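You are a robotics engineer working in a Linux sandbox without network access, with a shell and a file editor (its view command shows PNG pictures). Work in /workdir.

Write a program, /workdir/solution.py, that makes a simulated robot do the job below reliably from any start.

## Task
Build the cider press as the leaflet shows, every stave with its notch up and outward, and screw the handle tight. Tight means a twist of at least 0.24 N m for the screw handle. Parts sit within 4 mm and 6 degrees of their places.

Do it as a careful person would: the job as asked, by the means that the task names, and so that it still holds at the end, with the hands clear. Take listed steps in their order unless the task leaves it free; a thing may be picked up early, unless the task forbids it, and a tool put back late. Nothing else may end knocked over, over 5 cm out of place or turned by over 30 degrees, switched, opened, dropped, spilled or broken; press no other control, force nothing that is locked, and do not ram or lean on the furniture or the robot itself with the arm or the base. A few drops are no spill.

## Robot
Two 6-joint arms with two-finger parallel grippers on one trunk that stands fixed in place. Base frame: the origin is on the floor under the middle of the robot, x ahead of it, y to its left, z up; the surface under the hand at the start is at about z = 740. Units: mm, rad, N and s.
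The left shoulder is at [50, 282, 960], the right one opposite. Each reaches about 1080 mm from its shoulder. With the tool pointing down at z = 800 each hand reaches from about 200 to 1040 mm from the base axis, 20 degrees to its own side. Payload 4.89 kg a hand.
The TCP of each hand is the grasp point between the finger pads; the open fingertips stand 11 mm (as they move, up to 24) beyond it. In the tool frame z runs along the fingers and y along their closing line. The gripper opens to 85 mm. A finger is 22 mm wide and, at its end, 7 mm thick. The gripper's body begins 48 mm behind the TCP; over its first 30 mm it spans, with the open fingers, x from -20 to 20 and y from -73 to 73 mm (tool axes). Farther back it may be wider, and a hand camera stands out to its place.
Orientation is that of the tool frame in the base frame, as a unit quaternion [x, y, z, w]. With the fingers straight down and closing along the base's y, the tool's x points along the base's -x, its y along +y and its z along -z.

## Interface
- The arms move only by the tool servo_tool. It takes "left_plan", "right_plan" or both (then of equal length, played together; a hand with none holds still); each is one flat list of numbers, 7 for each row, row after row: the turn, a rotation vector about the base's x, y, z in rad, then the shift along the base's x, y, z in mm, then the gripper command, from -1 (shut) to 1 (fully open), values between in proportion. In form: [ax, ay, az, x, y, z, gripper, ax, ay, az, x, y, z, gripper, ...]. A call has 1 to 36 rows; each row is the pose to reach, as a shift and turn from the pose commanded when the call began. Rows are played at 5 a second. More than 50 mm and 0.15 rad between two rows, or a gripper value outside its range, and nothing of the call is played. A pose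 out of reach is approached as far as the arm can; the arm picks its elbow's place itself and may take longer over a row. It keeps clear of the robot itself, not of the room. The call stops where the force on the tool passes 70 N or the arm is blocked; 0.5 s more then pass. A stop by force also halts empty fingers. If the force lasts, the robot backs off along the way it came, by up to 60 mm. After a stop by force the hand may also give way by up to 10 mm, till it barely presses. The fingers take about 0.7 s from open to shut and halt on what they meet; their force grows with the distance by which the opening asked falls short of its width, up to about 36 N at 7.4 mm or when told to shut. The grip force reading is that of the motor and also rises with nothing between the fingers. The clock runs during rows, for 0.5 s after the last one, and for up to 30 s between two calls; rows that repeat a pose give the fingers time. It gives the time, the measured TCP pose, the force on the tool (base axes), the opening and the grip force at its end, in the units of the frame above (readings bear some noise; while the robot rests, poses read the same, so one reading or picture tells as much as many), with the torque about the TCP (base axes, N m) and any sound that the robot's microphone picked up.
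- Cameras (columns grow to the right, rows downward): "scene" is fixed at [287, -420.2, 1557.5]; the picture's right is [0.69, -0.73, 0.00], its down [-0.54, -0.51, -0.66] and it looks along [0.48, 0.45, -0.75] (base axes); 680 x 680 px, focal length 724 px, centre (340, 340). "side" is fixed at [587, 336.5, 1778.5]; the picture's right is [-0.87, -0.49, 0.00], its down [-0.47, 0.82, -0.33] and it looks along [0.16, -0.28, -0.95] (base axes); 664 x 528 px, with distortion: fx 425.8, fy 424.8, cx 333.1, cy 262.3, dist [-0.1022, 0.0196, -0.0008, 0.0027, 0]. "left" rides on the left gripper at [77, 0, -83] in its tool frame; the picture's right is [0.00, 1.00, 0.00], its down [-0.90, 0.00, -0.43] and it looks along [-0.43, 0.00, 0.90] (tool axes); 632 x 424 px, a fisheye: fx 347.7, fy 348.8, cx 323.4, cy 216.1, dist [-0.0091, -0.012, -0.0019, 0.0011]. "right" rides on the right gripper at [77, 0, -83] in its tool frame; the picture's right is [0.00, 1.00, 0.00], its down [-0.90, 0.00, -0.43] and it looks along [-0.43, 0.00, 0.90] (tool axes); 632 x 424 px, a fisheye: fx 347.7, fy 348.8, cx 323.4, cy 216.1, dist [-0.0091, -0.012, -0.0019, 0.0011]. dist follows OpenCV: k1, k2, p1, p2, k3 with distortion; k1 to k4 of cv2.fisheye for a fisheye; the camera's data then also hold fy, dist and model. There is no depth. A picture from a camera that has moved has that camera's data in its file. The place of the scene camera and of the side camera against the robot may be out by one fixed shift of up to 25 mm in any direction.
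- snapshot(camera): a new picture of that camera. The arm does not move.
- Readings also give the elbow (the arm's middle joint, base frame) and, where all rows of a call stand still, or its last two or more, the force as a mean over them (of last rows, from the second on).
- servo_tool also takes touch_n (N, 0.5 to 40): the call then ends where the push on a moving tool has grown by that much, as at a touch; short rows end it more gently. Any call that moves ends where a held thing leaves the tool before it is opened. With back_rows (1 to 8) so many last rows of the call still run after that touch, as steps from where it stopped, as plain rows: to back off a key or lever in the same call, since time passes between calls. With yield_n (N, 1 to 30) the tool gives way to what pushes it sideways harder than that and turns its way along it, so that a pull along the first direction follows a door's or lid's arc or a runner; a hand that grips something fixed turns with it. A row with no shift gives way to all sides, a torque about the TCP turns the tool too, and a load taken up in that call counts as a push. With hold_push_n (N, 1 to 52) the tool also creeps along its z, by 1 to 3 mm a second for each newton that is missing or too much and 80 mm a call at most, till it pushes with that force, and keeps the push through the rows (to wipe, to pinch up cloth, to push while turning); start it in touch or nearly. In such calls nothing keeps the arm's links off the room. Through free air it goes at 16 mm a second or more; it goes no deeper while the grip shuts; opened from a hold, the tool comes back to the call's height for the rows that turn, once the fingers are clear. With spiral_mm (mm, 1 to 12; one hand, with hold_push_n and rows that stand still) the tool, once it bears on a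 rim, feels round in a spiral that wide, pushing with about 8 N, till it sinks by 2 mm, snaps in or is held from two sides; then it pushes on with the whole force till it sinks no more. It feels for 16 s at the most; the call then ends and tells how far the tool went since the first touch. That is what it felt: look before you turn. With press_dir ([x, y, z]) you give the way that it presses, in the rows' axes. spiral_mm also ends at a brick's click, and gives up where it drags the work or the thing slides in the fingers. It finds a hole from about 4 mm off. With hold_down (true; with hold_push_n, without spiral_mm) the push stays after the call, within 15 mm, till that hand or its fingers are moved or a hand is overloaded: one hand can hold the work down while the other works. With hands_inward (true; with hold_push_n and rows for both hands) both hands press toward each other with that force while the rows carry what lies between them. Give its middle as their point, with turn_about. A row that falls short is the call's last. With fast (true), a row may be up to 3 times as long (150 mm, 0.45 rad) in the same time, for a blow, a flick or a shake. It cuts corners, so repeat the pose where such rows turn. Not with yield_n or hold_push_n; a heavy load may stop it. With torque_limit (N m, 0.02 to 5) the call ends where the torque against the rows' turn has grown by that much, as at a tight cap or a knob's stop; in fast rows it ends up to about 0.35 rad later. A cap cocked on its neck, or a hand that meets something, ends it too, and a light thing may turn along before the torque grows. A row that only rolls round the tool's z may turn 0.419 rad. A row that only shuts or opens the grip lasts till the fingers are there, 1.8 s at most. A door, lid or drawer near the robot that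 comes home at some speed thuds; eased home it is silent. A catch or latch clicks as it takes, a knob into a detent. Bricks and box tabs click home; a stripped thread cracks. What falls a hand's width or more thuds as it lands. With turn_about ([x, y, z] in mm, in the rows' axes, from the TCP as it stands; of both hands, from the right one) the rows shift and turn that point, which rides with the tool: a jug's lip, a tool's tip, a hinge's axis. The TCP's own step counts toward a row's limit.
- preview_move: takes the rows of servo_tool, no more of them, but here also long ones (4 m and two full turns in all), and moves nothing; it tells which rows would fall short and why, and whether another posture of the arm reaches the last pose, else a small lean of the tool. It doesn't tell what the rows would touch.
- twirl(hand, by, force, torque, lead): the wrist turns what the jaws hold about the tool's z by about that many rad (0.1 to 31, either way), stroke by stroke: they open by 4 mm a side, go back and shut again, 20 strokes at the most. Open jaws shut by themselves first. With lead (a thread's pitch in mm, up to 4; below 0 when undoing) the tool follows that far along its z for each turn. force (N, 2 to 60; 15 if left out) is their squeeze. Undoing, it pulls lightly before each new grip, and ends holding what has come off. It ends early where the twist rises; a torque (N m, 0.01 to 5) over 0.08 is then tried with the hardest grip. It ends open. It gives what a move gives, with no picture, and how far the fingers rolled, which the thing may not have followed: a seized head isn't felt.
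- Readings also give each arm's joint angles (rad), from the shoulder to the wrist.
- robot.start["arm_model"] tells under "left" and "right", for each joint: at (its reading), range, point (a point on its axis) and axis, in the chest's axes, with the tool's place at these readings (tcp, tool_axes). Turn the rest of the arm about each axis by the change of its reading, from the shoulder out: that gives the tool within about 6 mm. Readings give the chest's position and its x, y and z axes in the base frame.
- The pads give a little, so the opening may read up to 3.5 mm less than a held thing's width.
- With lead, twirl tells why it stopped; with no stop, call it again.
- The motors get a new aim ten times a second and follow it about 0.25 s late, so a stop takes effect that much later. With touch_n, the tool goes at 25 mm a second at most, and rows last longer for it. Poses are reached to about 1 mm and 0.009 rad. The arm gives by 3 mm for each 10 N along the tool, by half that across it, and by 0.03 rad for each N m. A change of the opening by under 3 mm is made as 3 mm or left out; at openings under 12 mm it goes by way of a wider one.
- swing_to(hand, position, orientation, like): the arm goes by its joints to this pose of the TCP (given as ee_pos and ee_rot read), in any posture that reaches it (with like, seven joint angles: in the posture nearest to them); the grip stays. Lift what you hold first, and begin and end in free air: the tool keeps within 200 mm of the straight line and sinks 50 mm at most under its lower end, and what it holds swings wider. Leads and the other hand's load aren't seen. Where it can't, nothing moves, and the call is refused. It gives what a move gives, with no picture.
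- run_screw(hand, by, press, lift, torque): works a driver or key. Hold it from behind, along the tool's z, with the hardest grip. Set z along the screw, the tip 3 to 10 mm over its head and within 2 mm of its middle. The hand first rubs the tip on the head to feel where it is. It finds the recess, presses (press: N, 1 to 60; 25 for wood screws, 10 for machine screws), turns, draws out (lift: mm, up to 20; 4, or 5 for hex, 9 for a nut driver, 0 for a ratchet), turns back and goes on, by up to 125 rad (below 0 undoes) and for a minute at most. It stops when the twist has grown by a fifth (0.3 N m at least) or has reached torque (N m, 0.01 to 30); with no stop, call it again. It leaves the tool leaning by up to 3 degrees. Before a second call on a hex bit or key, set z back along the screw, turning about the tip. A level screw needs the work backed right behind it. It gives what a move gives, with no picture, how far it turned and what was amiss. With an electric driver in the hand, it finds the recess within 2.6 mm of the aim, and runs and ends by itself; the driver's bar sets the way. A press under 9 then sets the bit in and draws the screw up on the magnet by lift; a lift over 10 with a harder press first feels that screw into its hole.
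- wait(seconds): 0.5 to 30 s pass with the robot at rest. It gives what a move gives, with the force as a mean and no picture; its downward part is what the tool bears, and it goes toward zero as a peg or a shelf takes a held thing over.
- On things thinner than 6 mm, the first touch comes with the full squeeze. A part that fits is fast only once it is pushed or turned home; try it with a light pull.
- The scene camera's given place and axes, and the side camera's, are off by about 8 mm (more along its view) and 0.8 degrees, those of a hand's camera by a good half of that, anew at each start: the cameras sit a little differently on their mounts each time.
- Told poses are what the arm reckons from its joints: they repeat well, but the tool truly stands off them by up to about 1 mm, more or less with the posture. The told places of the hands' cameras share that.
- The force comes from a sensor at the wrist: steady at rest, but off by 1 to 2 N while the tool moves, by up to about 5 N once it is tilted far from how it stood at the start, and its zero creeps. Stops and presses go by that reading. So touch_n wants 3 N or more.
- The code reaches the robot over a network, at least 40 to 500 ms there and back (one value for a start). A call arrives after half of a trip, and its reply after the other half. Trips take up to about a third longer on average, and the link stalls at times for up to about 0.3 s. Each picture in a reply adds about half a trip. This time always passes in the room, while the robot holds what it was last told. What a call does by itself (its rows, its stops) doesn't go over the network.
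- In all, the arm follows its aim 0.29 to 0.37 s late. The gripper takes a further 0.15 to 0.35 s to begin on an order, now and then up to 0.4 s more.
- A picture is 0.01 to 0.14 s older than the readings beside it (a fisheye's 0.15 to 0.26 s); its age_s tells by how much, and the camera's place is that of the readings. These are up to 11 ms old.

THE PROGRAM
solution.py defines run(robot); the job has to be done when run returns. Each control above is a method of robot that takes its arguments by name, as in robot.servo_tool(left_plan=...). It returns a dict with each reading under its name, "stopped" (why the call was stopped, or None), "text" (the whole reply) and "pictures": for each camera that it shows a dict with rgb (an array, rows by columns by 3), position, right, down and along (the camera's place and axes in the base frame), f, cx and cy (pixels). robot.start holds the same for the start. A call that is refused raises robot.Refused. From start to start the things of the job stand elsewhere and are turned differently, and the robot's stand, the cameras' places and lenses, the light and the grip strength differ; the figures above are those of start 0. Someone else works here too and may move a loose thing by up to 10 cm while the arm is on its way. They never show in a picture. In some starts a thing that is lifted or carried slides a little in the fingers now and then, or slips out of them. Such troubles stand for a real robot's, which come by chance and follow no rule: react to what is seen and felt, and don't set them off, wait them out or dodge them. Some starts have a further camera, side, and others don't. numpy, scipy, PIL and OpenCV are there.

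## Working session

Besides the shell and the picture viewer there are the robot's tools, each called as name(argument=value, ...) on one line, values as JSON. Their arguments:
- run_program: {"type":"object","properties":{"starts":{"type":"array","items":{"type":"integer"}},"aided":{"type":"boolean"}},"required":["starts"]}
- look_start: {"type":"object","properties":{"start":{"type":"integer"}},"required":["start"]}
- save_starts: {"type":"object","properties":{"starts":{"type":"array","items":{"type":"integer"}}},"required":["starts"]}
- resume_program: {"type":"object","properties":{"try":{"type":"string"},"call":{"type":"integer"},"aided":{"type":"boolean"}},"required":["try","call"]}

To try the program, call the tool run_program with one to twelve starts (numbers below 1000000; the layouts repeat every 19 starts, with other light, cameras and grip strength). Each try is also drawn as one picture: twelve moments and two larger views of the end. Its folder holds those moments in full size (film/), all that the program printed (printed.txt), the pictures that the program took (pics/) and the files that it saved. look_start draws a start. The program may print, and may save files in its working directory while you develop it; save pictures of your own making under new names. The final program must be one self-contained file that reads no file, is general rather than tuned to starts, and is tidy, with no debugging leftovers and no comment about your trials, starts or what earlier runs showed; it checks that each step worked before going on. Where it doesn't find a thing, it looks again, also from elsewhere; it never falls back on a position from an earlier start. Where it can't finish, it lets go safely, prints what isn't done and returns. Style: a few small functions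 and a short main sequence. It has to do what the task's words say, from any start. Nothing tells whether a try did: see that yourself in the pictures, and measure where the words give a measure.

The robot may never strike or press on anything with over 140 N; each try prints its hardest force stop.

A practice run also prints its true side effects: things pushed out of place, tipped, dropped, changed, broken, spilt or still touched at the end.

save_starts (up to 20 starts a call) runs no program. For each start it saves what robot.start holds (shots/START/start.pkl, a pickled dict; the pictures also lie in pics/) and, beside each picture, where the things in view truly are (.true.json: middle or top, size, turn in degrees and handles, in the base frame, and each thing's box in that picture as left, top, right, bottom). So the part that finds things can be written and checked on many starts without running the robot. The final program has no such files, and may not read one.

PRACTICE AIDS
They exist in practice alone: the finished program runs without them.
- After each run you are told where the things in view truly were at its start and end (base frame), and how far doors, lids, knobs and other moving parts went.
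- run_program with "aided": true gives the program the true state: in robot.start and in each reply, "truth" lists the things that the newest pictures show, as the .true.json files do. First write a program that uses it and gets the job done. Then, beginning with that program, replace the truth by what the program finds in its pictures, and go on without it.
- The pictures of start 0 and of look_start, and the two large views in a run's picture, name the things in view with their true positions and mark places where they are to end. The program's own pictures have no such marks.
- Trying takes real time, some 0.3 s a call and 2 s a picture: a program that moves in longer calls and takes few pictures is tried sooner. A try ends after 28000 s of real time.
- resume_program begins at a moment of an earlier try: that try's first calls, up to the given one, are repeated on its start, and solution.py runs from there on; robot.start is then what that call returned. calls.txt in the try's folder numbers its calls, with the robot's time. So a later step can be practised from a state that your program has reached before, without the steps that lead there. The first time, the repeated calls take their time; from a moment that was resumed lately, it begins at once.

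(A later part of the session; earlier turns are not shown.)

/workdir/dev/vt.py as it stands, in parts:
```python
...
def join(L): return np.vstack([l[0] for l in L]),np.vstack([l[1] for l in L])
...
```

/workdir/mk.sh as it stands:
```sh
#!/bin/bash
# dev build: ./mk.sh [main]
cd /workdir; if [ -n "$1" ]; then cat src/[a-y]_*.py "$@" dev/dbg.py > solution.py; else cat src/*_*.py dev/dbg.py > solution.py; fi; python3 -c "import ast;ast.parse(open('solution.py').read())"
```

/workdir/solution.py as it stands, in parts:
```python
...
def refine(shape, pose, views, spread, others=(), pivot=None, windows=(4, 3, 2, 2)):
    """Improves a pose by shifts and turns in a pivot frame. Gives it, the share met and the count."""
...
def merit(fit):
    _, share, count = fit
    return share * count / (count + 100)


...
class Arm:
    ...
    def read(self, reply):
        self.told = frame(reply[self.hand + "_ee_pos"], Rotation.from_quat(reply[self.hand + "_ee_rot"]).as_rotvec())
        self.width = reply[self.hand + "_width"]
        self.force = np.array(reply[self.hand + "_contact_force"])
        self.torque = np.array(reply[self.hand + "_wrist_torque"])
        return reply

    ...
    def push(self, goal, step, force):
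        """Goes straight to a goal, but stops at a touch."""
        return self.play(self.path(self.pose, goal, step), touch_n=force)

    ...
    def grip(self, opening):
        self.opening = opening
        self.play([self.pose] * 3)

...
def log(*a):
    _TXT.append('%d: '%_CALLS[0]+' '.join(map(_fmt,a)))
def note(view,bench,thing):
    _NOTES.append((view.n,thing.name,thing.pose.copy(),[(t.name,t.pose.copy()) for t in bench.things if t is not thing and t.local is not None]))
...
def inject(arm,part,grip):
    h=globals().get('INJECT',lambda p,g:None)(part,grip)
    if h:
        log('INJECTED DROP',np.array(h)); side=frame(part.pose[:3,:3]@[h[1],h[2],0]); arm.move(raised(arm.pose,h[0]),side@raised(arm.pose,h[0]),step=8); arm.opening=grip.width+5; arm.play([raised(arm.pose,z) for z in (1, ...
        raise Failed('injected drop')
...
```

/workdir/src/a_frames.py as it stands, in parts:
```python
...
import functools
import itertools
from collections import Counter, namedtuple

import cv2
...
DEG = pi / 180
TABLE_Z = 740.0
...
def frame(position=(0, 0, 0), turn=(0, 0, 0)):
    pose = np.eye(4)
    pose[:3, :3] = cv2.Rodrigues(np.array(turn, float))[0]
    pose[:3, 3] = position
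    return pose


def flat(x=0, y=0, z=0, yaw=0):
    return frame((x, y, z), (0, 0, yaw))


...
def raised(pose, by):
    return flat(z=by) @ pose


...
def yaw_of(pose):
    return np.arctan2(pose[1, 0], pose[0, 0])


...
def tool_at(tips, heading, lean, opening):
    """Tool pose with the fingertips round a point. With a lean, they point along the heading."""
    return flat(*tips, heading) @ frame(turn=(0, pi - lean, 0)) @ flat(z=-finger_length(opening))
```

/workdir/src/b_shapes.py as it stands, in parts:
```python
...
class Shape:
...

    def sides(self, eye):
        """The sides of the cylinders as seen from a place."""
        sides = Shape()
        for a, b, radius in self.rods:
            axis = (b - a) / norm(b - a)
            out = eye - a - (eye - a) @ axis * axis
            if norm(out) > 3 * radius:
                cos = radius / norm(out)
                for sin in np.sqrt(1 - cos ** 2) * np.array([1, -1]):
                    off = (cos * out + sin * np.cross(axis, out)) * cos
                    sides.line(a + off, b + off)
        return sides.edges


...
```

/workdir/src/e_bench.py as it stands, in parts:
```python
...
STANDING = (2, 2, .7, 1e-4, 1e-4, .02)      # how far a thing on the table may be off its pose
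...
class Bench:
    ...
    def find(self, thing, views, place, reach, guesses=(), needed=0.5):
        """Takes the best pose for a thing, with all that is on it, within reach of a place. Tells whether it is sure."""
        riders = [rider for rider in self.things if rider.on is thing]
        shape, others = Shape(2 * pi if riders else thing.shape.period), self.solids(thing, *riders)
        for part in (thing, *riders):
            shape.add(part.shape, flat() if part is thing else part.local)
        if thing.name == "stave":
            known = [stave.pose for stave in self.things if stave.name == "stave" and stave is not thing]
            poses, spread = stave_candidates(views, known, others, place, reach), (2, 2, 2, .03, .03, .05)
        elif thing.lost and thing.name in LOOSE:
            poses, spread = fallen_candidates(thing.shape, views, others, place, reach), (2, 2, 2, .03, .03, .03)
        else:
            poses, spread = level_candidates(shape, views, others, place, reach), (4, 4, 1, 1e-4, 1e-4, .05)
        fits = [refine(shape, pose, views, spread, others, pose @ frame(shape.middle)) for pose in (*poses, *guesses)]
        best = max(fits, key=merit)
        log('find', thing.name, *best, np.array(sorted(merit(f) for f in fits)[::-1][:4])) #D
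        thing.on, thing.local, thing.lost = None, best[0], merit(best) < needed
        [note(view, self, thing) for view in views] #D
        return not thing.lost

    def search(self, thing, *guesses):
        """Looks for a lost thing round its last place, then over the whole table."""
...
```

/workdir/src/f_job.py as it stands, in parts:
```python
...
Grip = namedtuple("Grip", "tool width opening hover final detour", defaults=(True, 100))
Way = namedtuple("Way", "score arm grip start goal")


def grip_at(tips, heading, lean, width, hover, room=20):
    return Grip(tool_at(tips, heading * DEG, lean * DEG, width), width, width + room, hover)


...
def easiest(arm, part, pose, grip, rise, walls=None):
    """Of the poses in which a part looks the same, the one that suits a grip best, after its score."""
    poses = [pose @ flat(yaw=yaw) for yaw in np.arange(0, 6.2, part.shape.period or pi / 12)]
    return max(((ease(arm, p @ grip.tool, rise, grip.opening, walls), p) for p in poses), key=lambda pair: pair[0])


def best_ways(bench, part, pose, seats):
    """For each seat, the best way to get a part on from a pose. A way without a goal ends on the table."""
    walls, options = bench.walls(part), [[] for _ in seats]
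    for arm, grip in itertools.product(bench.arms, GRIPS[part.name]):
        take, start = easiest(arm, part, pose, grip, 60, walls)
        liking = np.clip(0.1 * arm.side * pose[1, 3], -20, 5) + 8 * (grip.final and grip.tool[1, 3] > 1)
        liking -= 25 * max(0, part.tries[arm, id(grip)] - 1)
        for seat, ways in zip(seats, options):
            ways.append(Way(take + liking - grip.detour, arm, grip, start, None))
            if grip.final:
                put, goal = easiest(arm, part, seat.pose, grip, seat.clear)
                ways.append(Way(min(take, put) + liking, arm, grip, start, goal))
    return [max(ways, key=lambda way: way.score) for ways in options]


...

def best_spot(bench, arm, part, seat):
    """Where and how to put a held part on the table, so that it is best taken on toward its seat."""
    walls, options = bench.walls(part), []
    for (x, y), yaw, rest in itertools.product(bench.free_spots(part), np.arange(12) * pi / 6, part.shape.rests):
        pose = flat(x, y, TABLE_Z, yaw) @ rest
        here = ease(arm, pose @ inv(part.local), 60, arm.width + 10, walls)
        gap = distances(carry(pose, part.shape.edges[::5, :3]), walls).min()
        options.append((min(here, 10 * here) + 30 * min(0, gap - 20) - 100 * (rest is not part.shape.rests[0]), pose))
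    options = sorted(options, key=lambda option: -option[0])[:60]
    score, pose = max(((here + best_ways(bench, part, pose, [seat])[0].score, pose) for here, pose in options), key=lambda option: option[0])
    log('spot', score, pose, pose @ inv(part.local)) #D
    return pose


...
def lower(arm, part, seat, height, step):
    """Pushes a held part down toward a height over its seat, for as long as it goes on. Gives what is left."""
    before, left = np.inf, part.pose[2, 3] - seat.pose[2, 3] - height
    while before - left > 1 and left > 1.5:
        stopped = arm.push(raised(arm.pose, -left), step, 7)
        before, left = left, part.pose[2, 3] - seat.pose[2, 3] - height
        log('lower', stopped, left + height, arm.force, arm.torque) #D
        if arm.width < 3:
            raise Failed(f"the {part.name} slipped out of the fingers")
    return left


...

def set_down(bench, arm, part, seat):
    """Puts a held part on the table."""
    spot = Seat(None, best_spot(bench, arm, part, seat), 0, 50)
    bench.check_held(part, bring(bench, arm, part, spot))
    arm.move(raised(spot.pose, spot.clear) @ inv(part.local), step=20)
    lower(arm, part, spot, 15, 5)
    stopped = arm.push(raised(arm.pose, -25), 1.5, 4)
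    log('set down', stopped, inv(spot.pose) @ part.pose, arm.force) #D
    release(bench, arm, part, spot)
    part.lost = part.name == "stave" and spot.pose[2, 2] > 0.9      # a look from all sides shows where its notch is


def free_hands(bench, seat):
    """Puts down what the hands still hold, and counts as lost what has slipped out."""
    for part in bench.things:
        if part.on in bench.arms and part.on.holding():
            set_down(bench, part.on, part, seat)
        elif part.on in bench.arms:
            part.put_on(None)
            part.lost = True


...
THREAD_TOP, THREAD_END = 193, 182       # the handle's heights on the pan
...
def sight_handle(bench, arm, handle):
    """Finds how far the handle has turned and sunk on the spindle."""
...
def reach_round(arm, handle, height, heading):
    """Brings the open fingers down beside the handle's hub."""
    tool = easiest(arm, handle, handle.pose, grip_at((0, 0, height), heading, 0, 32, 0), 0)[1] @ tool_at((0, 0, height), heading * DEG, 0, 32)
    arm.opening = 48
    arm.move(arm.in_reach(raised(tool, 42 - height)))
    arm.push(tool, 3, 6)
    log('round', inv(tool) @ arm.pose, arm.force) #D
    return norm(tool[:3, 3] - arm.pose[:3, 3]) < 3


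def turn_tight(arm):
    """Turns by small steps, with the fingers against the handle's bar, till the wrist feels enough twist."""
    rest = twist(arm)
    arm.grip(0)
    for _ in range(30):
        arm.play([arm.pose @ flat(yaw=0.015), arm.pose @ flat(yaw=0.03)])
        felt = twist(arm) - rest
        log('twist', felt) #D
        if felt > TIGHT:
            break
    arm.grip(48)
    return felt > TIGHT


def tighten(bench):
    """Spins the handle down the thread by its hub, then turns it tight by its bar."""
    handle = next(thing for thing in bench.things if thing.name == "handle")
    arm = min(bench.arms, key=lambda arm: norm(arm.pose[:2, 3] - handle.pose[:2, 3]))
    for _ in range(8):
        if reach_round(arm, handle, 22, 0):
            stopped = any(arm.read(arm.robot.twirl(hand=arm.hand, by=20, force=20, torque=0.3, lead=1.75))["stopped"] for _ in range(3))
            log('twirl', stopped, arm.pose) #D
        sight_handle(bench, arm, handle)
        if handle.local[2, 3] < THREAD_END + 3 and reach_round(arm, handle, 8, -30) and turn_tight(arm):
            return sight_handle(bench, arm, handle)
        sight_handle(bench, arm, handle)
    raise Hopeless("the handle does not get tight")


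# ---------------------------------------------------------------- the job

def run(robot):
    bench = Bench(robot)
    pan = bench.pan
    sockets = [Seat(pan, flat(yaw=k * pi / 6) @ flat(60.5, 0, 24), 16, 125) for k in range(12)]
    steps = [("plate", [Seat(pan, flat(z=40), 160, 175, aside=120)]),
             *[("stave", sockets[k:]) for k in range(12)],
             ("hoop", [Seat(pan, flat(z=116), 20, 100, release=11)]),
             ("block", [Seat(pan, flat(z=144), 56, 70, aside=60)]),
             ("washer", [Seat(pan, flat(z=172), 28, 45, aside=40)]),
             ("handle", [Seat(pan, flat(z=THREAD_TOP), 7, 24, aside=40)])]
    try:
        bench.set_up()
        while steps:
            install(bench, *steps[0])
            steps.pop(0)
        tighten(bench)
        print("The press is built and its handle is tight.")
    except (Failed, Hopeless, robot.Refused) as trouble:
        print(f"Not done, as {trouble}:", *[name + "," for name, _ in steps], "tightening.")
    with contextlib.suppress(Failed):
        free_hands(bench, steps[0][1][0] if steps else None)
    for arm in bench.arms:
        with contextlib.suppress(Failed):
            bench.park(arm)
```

```bash
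cd /workdir; cat lg.sh; cat dev/e13.py; cat dev/dbg.py; ./lg.sh 025 'INJ|UPR|==|TROUB|find|spot' 170 | head -150
```

```text
#!/bin/bash
# condensed log
for d in /workdir/runs/$1*; do echo "--- $(basename $d)"; tail -n +11 $d/log.txt | grep -E "${2:-==|TROUBLE|MISS|find|spot|set down|sits|INJ|SLID|TURNED}" | cut -c1-${3:-170}; done
def force(bench, name, detour, k, rng):
    global best_spot
    part = bench.loose(name)[0]; walls = bench.walls(part)
    if part.lost: bench.search(part)
    opts = [(easiest(a, part, part.pose, g, 60, walls), a, g) for a in bench.arms for g in GRIPS[name] if g.detour == detour]
    (sc, start), arm, g = max(opts, key=lambda o: o[0][0]); log('FORCE', name, k, arm.hand, sc)
    if sc < -100: raise Failed('no force')
    part.pose = start; pick(bench, arm, part, g)
    def spot(bench, arm, part, seat):
        o = [flat(x, y, TABLE_Z, yaw) @ part.shape.rests[k] for x, y in bench.free_spots(part) for yaw in np.arange(12) * pi / 6]
        e = np.array([ease(arm, p @ inv(part.local), 60, arm.width + 10, walls) for p in o])
        p = o[rng.choice(np.flatnonzero(e > min(0, e.max() - 1)))]; log('forced spot', p); return p
    old, best_spot = best_spot, spot
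    try: set_down(bench, arm, part, None)
    finally: best_spot = old
    part.lost = True

def upright(bench, name, seat):
    for _ in range(8):
        try:
            free_hands(bench, seat)
            for t in bench.things:
                if t.lost: bench.search(t)
            part, way = plan(bench, bench.loose(name), [seat])
            if way.goal is not None:
                log('UPRIGHT', name, part.pose)
                if part.pose[2, 2] > .9: return
                continue
            part.pose = way.start; pick(bench, way.arm, part, way.grip)
        except Failed as t: log('TROUBLE', t)
    log('TROUBLE gave up', name); free_hands(bench, seat)

def run(robot):
    bench = Bench(robot); bench.set_up(); pan = bench.pan
    rng = np.random.default_rng(int(abs(pan.pose[0, 3]) * 10))
    S = dict(plate=Seat(pan, flat(z=40), 160, 175, aside=120), block=Seat(pan, flat(z=144), 56, 70, aside=60), handle=Seat(pan, flat(z=THREAD_TOP), 7, 24, aside=40))
    S.update(hoop=Seat(pan, flat(z=116), 20, 100), washer=Seat(pan, flat(z=172), 28, 45))
    for name in ("handle", "block", "washer", "plate", "hoop", "handle", "block"):
        try:
            try:
                part, way = plan(bench, bench.loose(name), [S[name]]); part.pose = way.start; arm = way.arm; pick(bench, arm, part, way.grip)
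                d = (pan.pose - part.pose)[:2, 3] + (100, 0); d /= norm(d)
                lean = frame(turn=(*rng.normal(size=2) * .25, 0)); p = raised(arm.pose, rng.uniform(100, 170)); p[:3, :3] = lean[:3, :3] @ p[:3, :3]
                arm.move(arm.in_reach(p)); arm.opening = way.grip.width + 8; log('INJECTED DROP', name, part.pose)
                arm.play([arm.in_reach(flat(*d * k * 6) @ arm.pose) for k in range(1, 6)]); arm.grip(0)
            except Failed as t: log('TROUBLE forcing', t)
            upright(bench, name, S[name])
        except Hopeless as t: log('TROUBLE hopeless', t); bench.loose(name)[0].lost = False
    for a in bench.arms: bench.park(a)


# ================= development only
import re as _re, pickle as _pk, time as _tm
_LOG=[]; _NOTES=[]; _ARMS={}; _TXT=[]; _CALLS=[0]
def _fmt(a):
    if isinstance(a,np.ndarray) and a.shape==(4,4): return '[%s|%s]'%(' '.join('%.1f'%x for x in a[:3,3]),' '.join('%.1f'%x for x in turn_of(a)/DEG))
    if isinstance(a,np.ndarray): return '('+' '.join('%.2f'%x for x in a.ravel())+')'
    if isinstance(a,(float,np.floating)): return '%.2f'%a
    return _re.sub(r'stopped in row (\d+).*tool got',r'STOP\1',str(a))
def log(*a):
    _TXT.append('%d: '%_CALLS[0]+' '.join(map(_fmt,a)))
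def note(view,bench,thing):
    _NOTES.append((view.n,thing.name,thing.pose.copy(),[(t.name,t.pose.copy()) for t in bench.things if t is not thing and t.local is not None]))
def _look2(self):
    self.read(self.robot.wait(seconds=0.5)); r=self.robot.snapshot(camera=self.hand); pic=r["pictures"][self.hand]
    v=View(pic,self); v.n=len(_LOG); _ARMS[self.hand]=self
    _LOG.append(dict(pic=pic,hand=self.hand,tool=self.pose.copy(),told=self.told.copy(),width=self.width,truth=r.get('truth'),call=_CALLS[0]))
    return v
Arm.look=_look2
class _Count:
    def __init__(s,r): s._r=r; s.start=r.start; s.Refused=r.Refused
    def __getattr__(s,k):
        f=getattr(s._r,k)
        def g(**kw):
            _CALLS[0]+=1
            r=f(**kw)
            if k!='snapshot': _RAW.append((_CALLS[0],k,{a:b for a,b in kw.items() if 'plan' not in a},r.get('text')))
            return r
        return g
_RAW=[]
def inject(arm,part,grip):
    h=globals().get('INJECT',lambda p,g:None)(part,grip)
    if h:
        log('INJECTED DROP',np.array(h)); side=frame(part.pose[:3,:3]@[h[1],h[2],0]); arm.move(raised(arm.pose,h[0]),side@raised(arm.pose,h[0]),step=8); arm.opening=grip.width+5; arm.play([raised(arm.pose,z) for z in (1,2,3,4,5)]); arm.play([raised(arm.pose,z) for z in (10,20,30)]); arm.grip(0)
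        raise Failed('injected drop')
_run=run
def run(robot):
    try: _run(_Count(robot))
    finally:
        if _LOG: _LOG[-1].update(mounts={h:a.mount for h,a in _ARMS.items()},offsets={h:a.offset for h,a in _ARMS.items()})
        _pk.dump(_LOG,open('views.pkl','wb')); _pk.dump(_NOTES,open('notes.pkl','wb'))
        open('log.txt','w').write('\n'.join(_TXT)+'\n'); open('raw.txt','w').write('\n'.join('## %d %s %s\n%s'%r for r in _RAW))
--- 025_start42
58: find washer [290.2 -133.3 740.8|0.0 -0.0 0.0] 0.80 285 (0.59 0.21 0.20 0.19)
58: == handle 11 right 62.08 direct [379.7 -248.1 741.3|0.0 -0.0 11.6] [-0.0 0.0 43.0|0.0 180.0 0.0]
68: INJECTED DROP handle [394.6 -262.5 902.0|-22.1 -15.9 11.1]
84: find handle [351.6 -118.7 753.7|88.0 24.0 23.2] 0.69 640 (0.60 0.59 0.40 0.38)
84: == handle 11 right -121.72 DETOUR [351.6 -118.7 753.7|88.0 24.0 23.2] [0.0 16.3 37.8|100.8 100.8 -41.8]
94: spot 103.94 [515.0 -315.0 740.0|0.0 0.0 60.0] [500.9 -306.9 777.9|35.2 131.2 -14.6]
105: == handle 11 right 63.21 direct [515.8 -315.9 740.2|0.0 0.0 -120.4] [-0.0 -0.0 43.0|-127.3 127.3 0.0]
105: UPRIGHT handle [515.8 -315.9 740.2|0.0 -0.0 59.6]
105: == block 11 right 62.08 direct [404.9 -380.1 741.4|0.0 0.0 -19.3] [-0.0 0.0 31.6|0.0 180.0 0.0]
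115: INJECTED DROP block [398.2 -392.7 890.0|-26.9 16.2 -19.7]
131: find block [343.0 -338.7 736.5|0.0 -0.8 156.9] 0.72 387 (0.57 0.57 0.42 0.41)
131: == block 11 right 19.80 direct [343.0 -338.7 736.5|0.6 0.0 -23.1] [-0.0 0.0 31.6|0.0 180.0 0.0]
131: UPRIGHT block [343.0 -338.7 736.5|0.0 -0.8 156.9]
131: == washer 11 right 64.78 direct [290.2 -133.3 740.8|0.0 -0.0 30.0] [-0.0 0.0 24.1|0.0 180.0 0.0]
141: INJECTED DROP washer [300.9 -132.4 906.6|-8.7 -18.2 29.7]
157: find washer [318.0 -116.9 739.2|2.5 -1.6 -14.1] 0.86 397 (0.68 0.68 0.17 0.14)
157: == washer 11 right 64.78 direct [318.0 -116.9 739.2|1.8 -2.4 30.9] [-0.0 0.0 24.1|0.0 180.0 0.0]
157: UPRIGHT washer [318.0 -116.9 739.2|2.5 -1.6 -14.1]
157: == plate 11 right 53.76 direct [444.1 -104.4 740.3|-0.0 -0.0 30.0] [-7.5 0.0 99.0|0.0 145.0 0.0]
167: INJECTED DROP plate [460.4 -121.7 881.8|-13.2 -4.8 29.9]
183: find plate [449.8 -96.2 740.3|0.2 0.3 3.3] 0.65 1104 (0.59 0.59 0.38 0.28)
183: == plate 11 right 53.91 direct [449.8 -96.2 740.3|0.2 0.3 18.3] [-7.5 0.0 99.0|0.0 145.0 0.0]
183: UPRIGHT plate [449.8 -96.2 740.3|0.2 0.3 3.3]
183: == hoop 11 left 61.85 direct [423.8 406.2 739.6|0.0 -0.0 -17.2] [80.5 -0.0 31.9|-127.3 127.3 0.0]
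194: INJECTED DROP hoop [421.8 413.6 925.6|11.7 4.2 -17.4]
210: find hoop [427.4 431.6 740.1|0.5 -1.2 -13.3] 0.66 1710 (0.63 0.62 0.62 0.62)
210: == hoop 11 left 61.83 direct [427.4 431.6 740.1|0.5 -1.2 -13.3] [80.5 -0.0 31.9|-127.3 127.3 0.0]
210: UPRIGHT hoop [427.4 431.6 740.1|0.5 -1.2 -13.3]
210: == handle 11 right 63.21 direct [515.8 -315.9 740.2|0.0 0.0 -120.4] [-0.0 -0.0 43.0|-127.3 127.3 0.0]
221: INJECTED DROP handle [529.7 -309.0 922.5|25.0 -2.1 -119.4]
237: find handle [542.4 -240.2 752.5|63.4 43.1 79.5] 0.59 807 (0.53 0.43 0.41 0.37)
257: find handle [547.7 -244.8 773.3|-131.6 -120.7 -22.7] 0.52 747 (0.46 0.42 0.42 0.42)
269: find handle [541.5 -240.3 752.3|63.6 43.9 79.2] 0.60 810 (0.54 0.45 0.43 0.38)
269: == handle 11 right -243.59 DETOUR [541.5 -240.3 752.3|63.6 43.9 79.2] [0.0 16.3 37.8|100.8 100.8 -41.8]
278: TROUBLE the fingers missed the handle
291: find handle [541.7 -240.4 753.0|64.3 44.5 78.8] 0.64 800 (0.57 0.46 0.43 0.43)
291: == handle 11 right -247.75 DETOUR [541.7 -240.4 753.0|64.3 44.5 78.8] [0.0 16.3 37.8|100.8 100.8 -41.8]
300: TROUBLE the fingers missed the handle
313: find handle [542.0 -240.4 752.6|65.1 45.1 77.8] 0.64 815 (0.57 0.45 0.42 0.40)
313: == handle 11 right -322.37 DETOUR [542.0 -240.4 752.6|65.1 45.1 77.8] [0.0 16.3 37.8|100.8 100.8 -41.8]
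322: TROUBLE the fingers missed the handle
335: find handle [542.0 -241.8 754.3|76.9 60.3 68.1] 0.63 818 (0.56 0.56 0.40 0.39)
335: == handle 11 right -242.76 DETOUR [542.0 -241.8 754.3|76.9 60.3 68.1] [-0.0 16.3 -11.6|35.2 -35.2 84.9]
346: spot -145.92 [371.5 -210.3 755.9|87.8 23.5 23.5] [365.8 -200.3 772.6|128.7 -74.3 53.3]
356: TROUBLE the handle is not where it was
369: find handle [373.2 -209.4 753.1|86.5 28.7 18.4] 0.64 789 (0.57 0.56 0.40 0.38)
369: == handle 11 right -85.40 DETOUR [373.2 -209.4 753.1|86.5 28.7 18.4] [0.0 16.3 37.8|100.8 100.8 -41.8]
378: TROUBLE the right arm was stopped: stopped in row 5 (right hand): the held thing left the tool; the commanded pose is now the measured one
392: find handle [385.1 -230.6 738.9|0.8 0.6 22.1] 0.67 754 (0.59 0.59 0.51 0.46)
392: == handle 11 right 62.08 direct [385.1 -230.6 738.9|0.8 0.6 22.1] [-0.0 0.0 43.0|0.0 180.0 0.0]
392: UPRIGHT handle [385.1 -230.6 738.9|0.8 0.6 22.1]
392: == block 11 right 19.80 direct [343.0 -338.7 736.5|0.6 0.0 -23.1] [-0.0 0.0 31.6|0.0 180.0 0.0]
402: INJECTED DROP block [346.8 -330.3 897.8|19.9 -0.1 -23.1]
418: find block [314.9 -347.2 738.4|0.3 0.6 119.7] 0.66 386 (0.52 0.52 0.44 0.43)
438: find block [312.8 -347.2 742.4|-1.2 1.1 121.2] 0.79 478 (0.65 0.65 0.34 0.33)
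450: find block [315.7 -347.9 738.7|0.5 1.4 120.2] 0.81 380 (0.64 0.63 0.63 0.42)
450: == block 11 right 43.42 direct [315.7 -347.9 738.7|0.5 1.4 120.2] [-9.1 0.0 29.6|0.0 155.0 0.0]
450: UPRIGHT block [315.7 -347.9 738.7|0.5 1.4 120.2]
--- 025_start46
45: == handle 11 right 62.12 direct [489.4 -368.1 739.2|-0.0 0.0 4.1] [-0.0 0.0 43.0|0.0 180.0 0.0]
56: INJECTED DROP handle [487.6 -374.4 879.8|-9.8 2.6 3.9]
72: find handle [525.8 -404.0 740.3|-0.7 -0.1 27.3] 0.75 835 (0.67 0.67 0.58 0.57)
72: == handle 11 right 62.47 direct [525.8 -404.0 740.3|0.1 -0.9 -152.7] [-0.0 -0.0 43.0|-127.3 127.3 0.0]
72: UPRIGHT handle [525.8 -404.0 740.3|-0.7 -0.1 27.3]
72: == block 11 right -76.63 direct [611.4 -379.7 737.4|-0.0 -0.0 74.3] [-9.1 0.0 29.6|0.0 155.0 0.0]
81: TROUBLE forcing the fingers missed the block
94: find block [611.9 -378.7 739.0|-0.3 -0.7 74.8] 0.88 494 (0.73 0.72 0.72 0.72)
94: == block 11 right -35.79 direct [611.9 -378.7 739.0|-0.3 -0.7 74.8] [-9.1 0.0 29.6|0.0 155.0 0.0]
94: UPRIGHT block [611.9 -378.7 739.0|-0.3 -0.7 74.8]
94: == washer 11 right 64.74 direct [459.6 -173.1 738.4|-0.0 0.0 15.0] [-0.0 0.0 24.1|0.0 180.0 0.0]
104: INJECTED DROP washer [458.7 -172.5 935.4|-0.7 6.4 14.9]
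120: find washer [467.7 -165.3 740.5|0.4 0.6 -0.0] 0.95 397 (0.76 0.75 0.26 0.26)
120: == washer 11 right 64.74 direct [467.7 -165.3 740.5|0.5 0.6 15.0] [-0.0 0.0 24.1|0.0 180.0 0.0]
120: UPRIGHT washer [467.7 -165.3 740.5|0.4 0.6 -0.0]
120: == plate 11 right 53.86 direct [619.3 -185.6 738.5|-0.0 0.0 15.0] [-7.5 0.0 99.0|0.0 145.0 0.0]
130: INJECTED DROP plate [570.8 -183.0 915.6|5.2 28.6 14.9]
146: find plate [556.2 -129.3 740.0|-0.1 -0.0 -5.9] 0.89 1114 (0.82 0.82 0.28 0.27)
146: == plate 11 right 53.76 direct [556.2 -129.3 740.0|-0.1 0.0 24.1] [-7.5 0.0 99.0|0.0 145.0 0.0]
146: UPRIGHT plate [556.2 -129.3 740.0|-0.1 -0.0 -5.9]
146: == hoop 11 left 63.50 direct [486.7 315.2 739.4|0.0 0.0 -107.0] [80.5 -0.0 31.9|-127.3 127.3 0.0]
157: INJECTED DROP hoop [476.5 302.3 917.7|-23.7 -4.4 -105.6]
173: find hoop [448.4 194.2 762.4|-14.6 2.7 100.5] 0.69 1792 (0.65 0.65 0.61 0.32)
173: == hoop 11 left 63.16 direct [448.4 194.2 762.4|-14.6 2.7 100.5] [80.5 0.0 31.9|127.3 127.3 -0.0]
173: UPRIGHT hoop [448.4 194.2 762.4|-14.6 2.7 100.5]
173: == handle 11 right 62.47 direct [525.8 -404.0 740.3|0.1 -0.9 -152.7] [-0.0 -0.0 43.0|-127.3 127.3 0.0]
184: INJECTED DROP handle [517.9 -408.9 882.4|-16.7 -7.1 -152.3]
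200: find handle [506.1 -412.5 740.2|-0.6 0.1 36.9] 0.74 817 (0.66 0.66 0.53 0.52)
200: == handle 11 right 63.06 direct [506.1 -412.5 740.2|-0.2 -0.8 -143.1] [-0.0 -0.0 43.0|-127.3 127.3 0.0]
200: UPRIGHT handle [506.1 -412.5 740.2|-0.6 0.1 36.9]
200: == block 11 right 35.67 direct [611.9 -378.7 739.0|0.7 -0.3 -105.2] [-9.1 0.0 29.6|0.0 155.0 0.0]
210: INJECTED DROP block [601.2 -375.3 912.1|-13.2 23.3 -103.5]
226: find block [608.0 -375.9 739.3|-1.1 -0.3 105.3] 0.84 497 (0.70 0.69 0.69 0.69)
226: == block 11 right 28.53 direct [608.0 -375.9 739.3|0.3 -1.0 -74.7] [-0.0 0.0 31.6|0.0 180.0 0.0]
226: UPRIGHT block [608.0 -375.9 739.3|-1.1 -0.3 105.3]
--- 025_start53
45: == handle 11 right 63.42 direct [517.5 -408.8 740.5|0.0 0.0 -95.5] [-0.0 -0.0 43.0|-127.3 127.3 0.0]
56: INJECTED DROP handle [501.8 -406.4 898.8|-15.6 18.7 -93.2]
72: find handle [428.8 -389.2 740.9|-0.0 -0.7 153.0] 0.82 678 (0.71 0.71 0.59 0.56)
72: == handle 11 right 61.87 direct [428.8 -389.2 740.9|0.5 -0.0 -27.0] [-0.0 0.0 43.0|0.0 180.0 0.0]
72: UPRIGHT handle [428.8 -389.2 740.9|-0.0 -0.7 153.0]
72: == block 11 right 61.87 direct [657.8 -369.6 740.5|0.0 0.0 -46.5] [-0.0 0.0 31.6|0.0 180.0 0.0]
82: INJECTED DROP block [661.2 -364.0 928.1|13.3 -0.8 -46.3]
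98: find block [657.5 -368.0 740.3|0.3 0.8 156.4] 0.90 558 (0.76 0.76 0.75 0.75)
98: == block 11 right 61.87 direct [657.5 -368.0 740.3|-0.6 0.2 -23.6] [-0.0 0.0 31.6|0.0 180.0 0.0]
98: UPRIGHT block [657.5 -368.0 740.3|0.3 0.8 156.4]
98: == washer 11 right 64.33 direct [491.0 -185.3 740.7|0.0 0.0 -0.0] [-0.0 0.0 24.1|0.0 180.0 0.0]
108: INJECTED DROP washer [480.9 -179.2 922.7|12.9 23.6 0.0]
124: find washer [490.2 -176.6 739.9|0.8 2.5 -4.7] 0.87 398 (0.70 0.70 0.28 0.24)
124: == washer 11 right 62.72 direct [490.2 -176.6 739.9|2.0 1.9 55.3] [-0.0 0.0 24.1|0.0 180.0 0.0]
124: UPRIGHT washer [490.2 -176.6 739.9|0.8 2.5 -4.7]
124: == plate 11 right 53.81 direct [494.1 -76.3 740.8|0.0 0.0 30.0] [-7.5 0.0 99.0|0.0 145.0 0.0]
134: INJECTED DROP plate [502.8 -75.4 880.5|-0.7 -5.1 30.0]
150: find plate [534.0 -81.8 740.6|-0.0 0.2 -0.0] 0.85 1088 (0.78 0.78 0.27 0.26)
150: == plate 11 right 53.84 direct [534.0 -81.8 740.6|-0.0 0.2 15.0] [-7.5 0.0 99.0|0.0 145.0 0.0]
150: UPRIGHT plate [534.0 -81.8 740.6|-0.0 0.2 -0.0]
150: == hoop 11 left 63.98 direct [565.3 291.2 741.8|0.0 -0.0 80.0] [80.5 0.0 31.9|127.3 127.3 -0.0]
161: INJECTED DROP hoop [571.4 289.2 881.9|-12.8 -4.9 79.7]
177: find hoop [572.2 287.7 740.3|-0.4 -0.2 85.0] 0.66 1948 (0.63 0.63 0.63 0.63)
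177: == hoop 11 left 64.25 direct [572.2 287.7 740.3|-0.4 -0.2 85.0] [80.5 0.0 31.9|127.3 127.3 -0.0]
177: UPRIGHT hoop [572.2 287.7 740.3|-0.4 -0.2 85.0]
177: == handle 11 right 61.87 direct [428.8 -389.2 740.9|0.5 -0.0 -27.0] [-0.0 0.0 43.0|0.0 180.0 0.0]
188: INJECTED DROP handle [438.1 -402.1 929.0|-13.4 -15.4 -27.3]
204: find handle [536.6 -371.4 774.3|-171.4 51.0 -0.5] 0.78 845 (0.70 0.70 0.56 0.55)
204: == handle 11 right -218.48 DETOUR [536.6 -371.4 774.3|-171.4 51.0 -0.5] [-0.0 16.3 -11.6|35.2 -35.2 84.9]
214: spot -146.41 [536.5 -434.7 755.9|29.6 110.4 110.4] [530.7 -444.8 772.5|-128.7 -74.3 -53.3]
225: == handle 11 right -84.97 DETOUR [537.6 -434.6 756.0|31.1 109.3 109.3] [0.0 16.3 37.8|100.8 100.8 -41.8]
236: spot 105.84 [545.0 -285.0 740.0|0.0 0.0 90.0] [528.8 -285.0 778.0|0.0 135.0 -0.0]
247: == handle 11 right 63.42 direct [546.0 -285.2 740.4|-0.0 -0.0 -87.9] [-0.0 -0.0 43.0|-127.3 127.3 0.0]
247: UPRIGHT handle [546.0 -285.2 740.4|-0.0 0.0 92.1]
247: == block 11 right 61.87 direct [657.5 -368.0 740.3|-0.6 0.2 -23.6] [-0.0 0.0 31.6|0.0 180.0 0.0]
257: INJECTED DROP block [659.0 -380.1 893.6|-22.2 -3.9 -22.9]
273: find block [709.3 -302.6 745.4|-1.5 -6.5 13.3] 0.79 535 (0.66 0.66 0.66 0.66)
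273: == block 11 right 61.87 direct [709.3 -302.6 745.4|-1.5 -6.5 13.3] [-0.0 0.0 31.6|0.0 180.0 0.0]
273: UPRIGHT block [709.3 -302.6 745.4|-1.5 -6.5 13.3]
```

```bash
cd /workdir; python3 - <<'E'
import re
def sub(f,a,b):
    s=open(f).read(); assert s.count(a)==1,(f,a,s.count(a)); open(f,'w').write(s.replace(a,b))
# snap near-level fits onto the table
sub('src/b_shapes.py','''    def sides(self, eye):''','''    def levelled(self, pose):
        """The nearest pose in which it rests on the table."""
        rest = max(self.rests, key=lambda rest: (pose @ inv(rest))[2, 2])
        level = pose @ inv(rest)
        return flat(*level[:2, 3], TABLE_Z, yaw_of(level)) @ rest

    def sides(self, eye):''')
sub('src/e_bench.py','''        best = max(fits, key=merit)
''','''        best = max(fits, key=merit)
        level = thing.shape.levelled(best[0])
        if norm((level - best[0])[:3, 3]) < 6:
            fit = refine(shape, level, views, STANDING, others, frame(level[:3, 3]))
            log('level', thing.name, best[0], merit(best), merit(fit)) if thing.lost else None #D
            best = fit if merit(fit) > merit(best) - 0.04 else best
''')
sub('src/f_job.py','''def best_spot(bench, arm, part, seat):
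    """Where and how to put a held part on the table, so that it is best taken on toward its seat."""
    walls, options = bench.walls(part), []
''','''def best_spot(bench, arm, part, seats):
    """Where and how to put a held part on the table, so that it is best taken on toward the first seat."""
    walls, options = bench.walls(part), []
''')
sub('src/f_job.py','''    options = sorted(options, key=lambda option: -option[0])[:60]
    score, pose = max(((here + best_ways(bench, part, pose, [seat])[0].score, pose) for here, pose in options), key=lambda option: option[0])
''','''    options = [(here + sum(way.score for way in best_ways(bench, part, pose, seats[:1])), pose)
               for here, pose in sorted(options, key=first, reverse=True)[:60]]
    score, pose = max(options, key=first)
''')
sub('src/f_job.py','''for p in poses), key=lambda pair: pair[0])''','''for p in poses), key=first)''')
sub('src/f_job.py','''    return [max(ways, key=lambda way: way.score) for ways in options]''','''    return [max(ways, key=first) for ways in options]''')
sub('src/f_job.py','''Way = namedtuple("Way", "score arm grip start goal")
''','''Way = namedtuple("Way", "score arm grip start goal")
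first = operator.itemgetter(0)
''')
sub('src/a_frames.py','import itertools\n','import itertools\nimport operator\n')
sub('src/f_job.py','def set_down(bench, arm, part, seat):','def set_down(bench, arm, part, seats):')
sub('src/f_job.py','best_spot(bench, arm, part, seat), 0, 50)','best_spot(bench, arm, part, seats), 0, 50)')
sub('src/f_job.py','def free_hands(bench, seat):','def free_hands(bench, seats=()):')
sub('src/f_job.py','set_down(bench, part.on, part, seat)','set_down(bench, part.on, part, seats)')
sub('src/f_job.py','            free_hands(bench, seat)\n','            free_hands(bench, seats)\n')
sub('src/f_job.py','''        print(f"Not done, as {trouble}:", *[name + "," for name, _ in steps], "tightening.")
    with contextlib.suppress(Failed):
        free_hands(bench, steps[0][1][0] if steps else None)
''','''        print(f"Stopped, as {trouble}. Not done:", ", ".join([name for name, _ in steps] + ["tightening"]))
    with contextlib.suppress(Failed):
        free_hands(bench)
''')
sub('src/f_job.py','''        stopped = arm.push(raised(arm.pose, -left), step, 7)''','''        arm.push(raised(arm.pose, -left), step, 7)''')
sub('src/f_job.py',"log('lower', stopped, left","log('lower', left")
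sub('src/f_job.py','''    stopped = arm.push(raised(arm.pose, -25), 1.5, 4)''','''    arm.push(raised(arm.pose, -25), 1.5, 4)''')
sub('src/f_job.py',"log('set down', stopped, inv","log('set down', inv")
sub('src/f_job.py','''        if reach_round(arm, handle, 22, 0):
            stopped = any(arm.read(arm.robot.twirl(hand=arm.hand, by=20, force=20, torque=0.3, lead=1.75))["stopped"] for _ in range(3))
            log('twirl', stopped, arm.pose) #D
        sight_handle(bench, arm, handle)
        if handle.local[2, 3] < THREAD_END + 3 and reach_round(arm, handle, 8, -30) and turn_tight(arm):
            return sight_handle(bench, arm, handle)
        sight_handle(bench, arm, handle)
''','''        try:
            if reach_round(arm, handle, 22, 0):
                spin_down(arm)
            sight_handle(bench, arm, handle)
            tight = handle.local[2, 3] < THREAD_END + 3 and reach_round(arm, handle, 8, -30) and turn_tight(arm)
            sight_handle(bench, arm, handle)
            if tight:
                return
        except Failed as trouble:
            print(trouble)
            log('TROUBLE', trouble) #D
''')
sub('src/f_job.py','''def turn_tight(arm):''','''def spin_down(arm):
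    """Twirls the handle by its hub till the twist rises."""
    for _ in range(3):
        if arm.read(arm.robot.twirl(hand=arm.hand, by=20, force=20, torque=0.3, lead=1.75))["stopped"]:
            break
    log('twirl', arm.pose) #D


def turn_tight(arm):''')
sub('src/f_job.py','''    tool = easiest(arm, handle, handle.pose, grip_at((0, 0, height), heading, 0, 32, 0), 0)[1] @ tool_at((0, 0, height), heading * DEG, 0, 32)
''','''    grip = grip_at((0, 0, height), heading, 0, 32, 0)
    tool = easiest(arm, handle, handle.pose, grip, 0)[1] @ grip.tool
''')
E
sed -i 's/set_down(bench, arm, part, None)/set_down(bench, arm, part, [])/; s/free_hands(bench, seat)/free_hands(bench, [seat])/g' dev/e1[013].py
cat > fin.sh <<'E'
#!/bin/bash
# final build
cd /workdir; cat src/*_*.py | grep -v '#D$' > solution.py; python3 -c "import ast;ast.parse(open('solution.py').read())"; awk 'length>120{print FILENAME": "FNR": "length}' solution.py; grep -n 'log(\|note(\|inject(' solution.py; wc -l solution.py
E
chmod +x fin.sh; ./fin.sh; python3 -m pyflakes solution.py 2>&1 | head; ./mk.sh; nproc
```

```text
solution.py: 145: 122
solution.py: 249: 126
solution.py: 483: 130
solution.py: 536: 121
solution.py: 560: 122
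solution.py: 631: 122
solution.py: 643: 130
solution.py: 665: 129
solution.py: 698: 122
solution.py: 710: 123
solution.py: 786: 121
solution.py: 872: 121
solution.py: 1089: 124
514:    return -np.diff(np.log(colours + 8), axis=-1)
1245 solution.py
python3.13: No module named pyflakes
2
```

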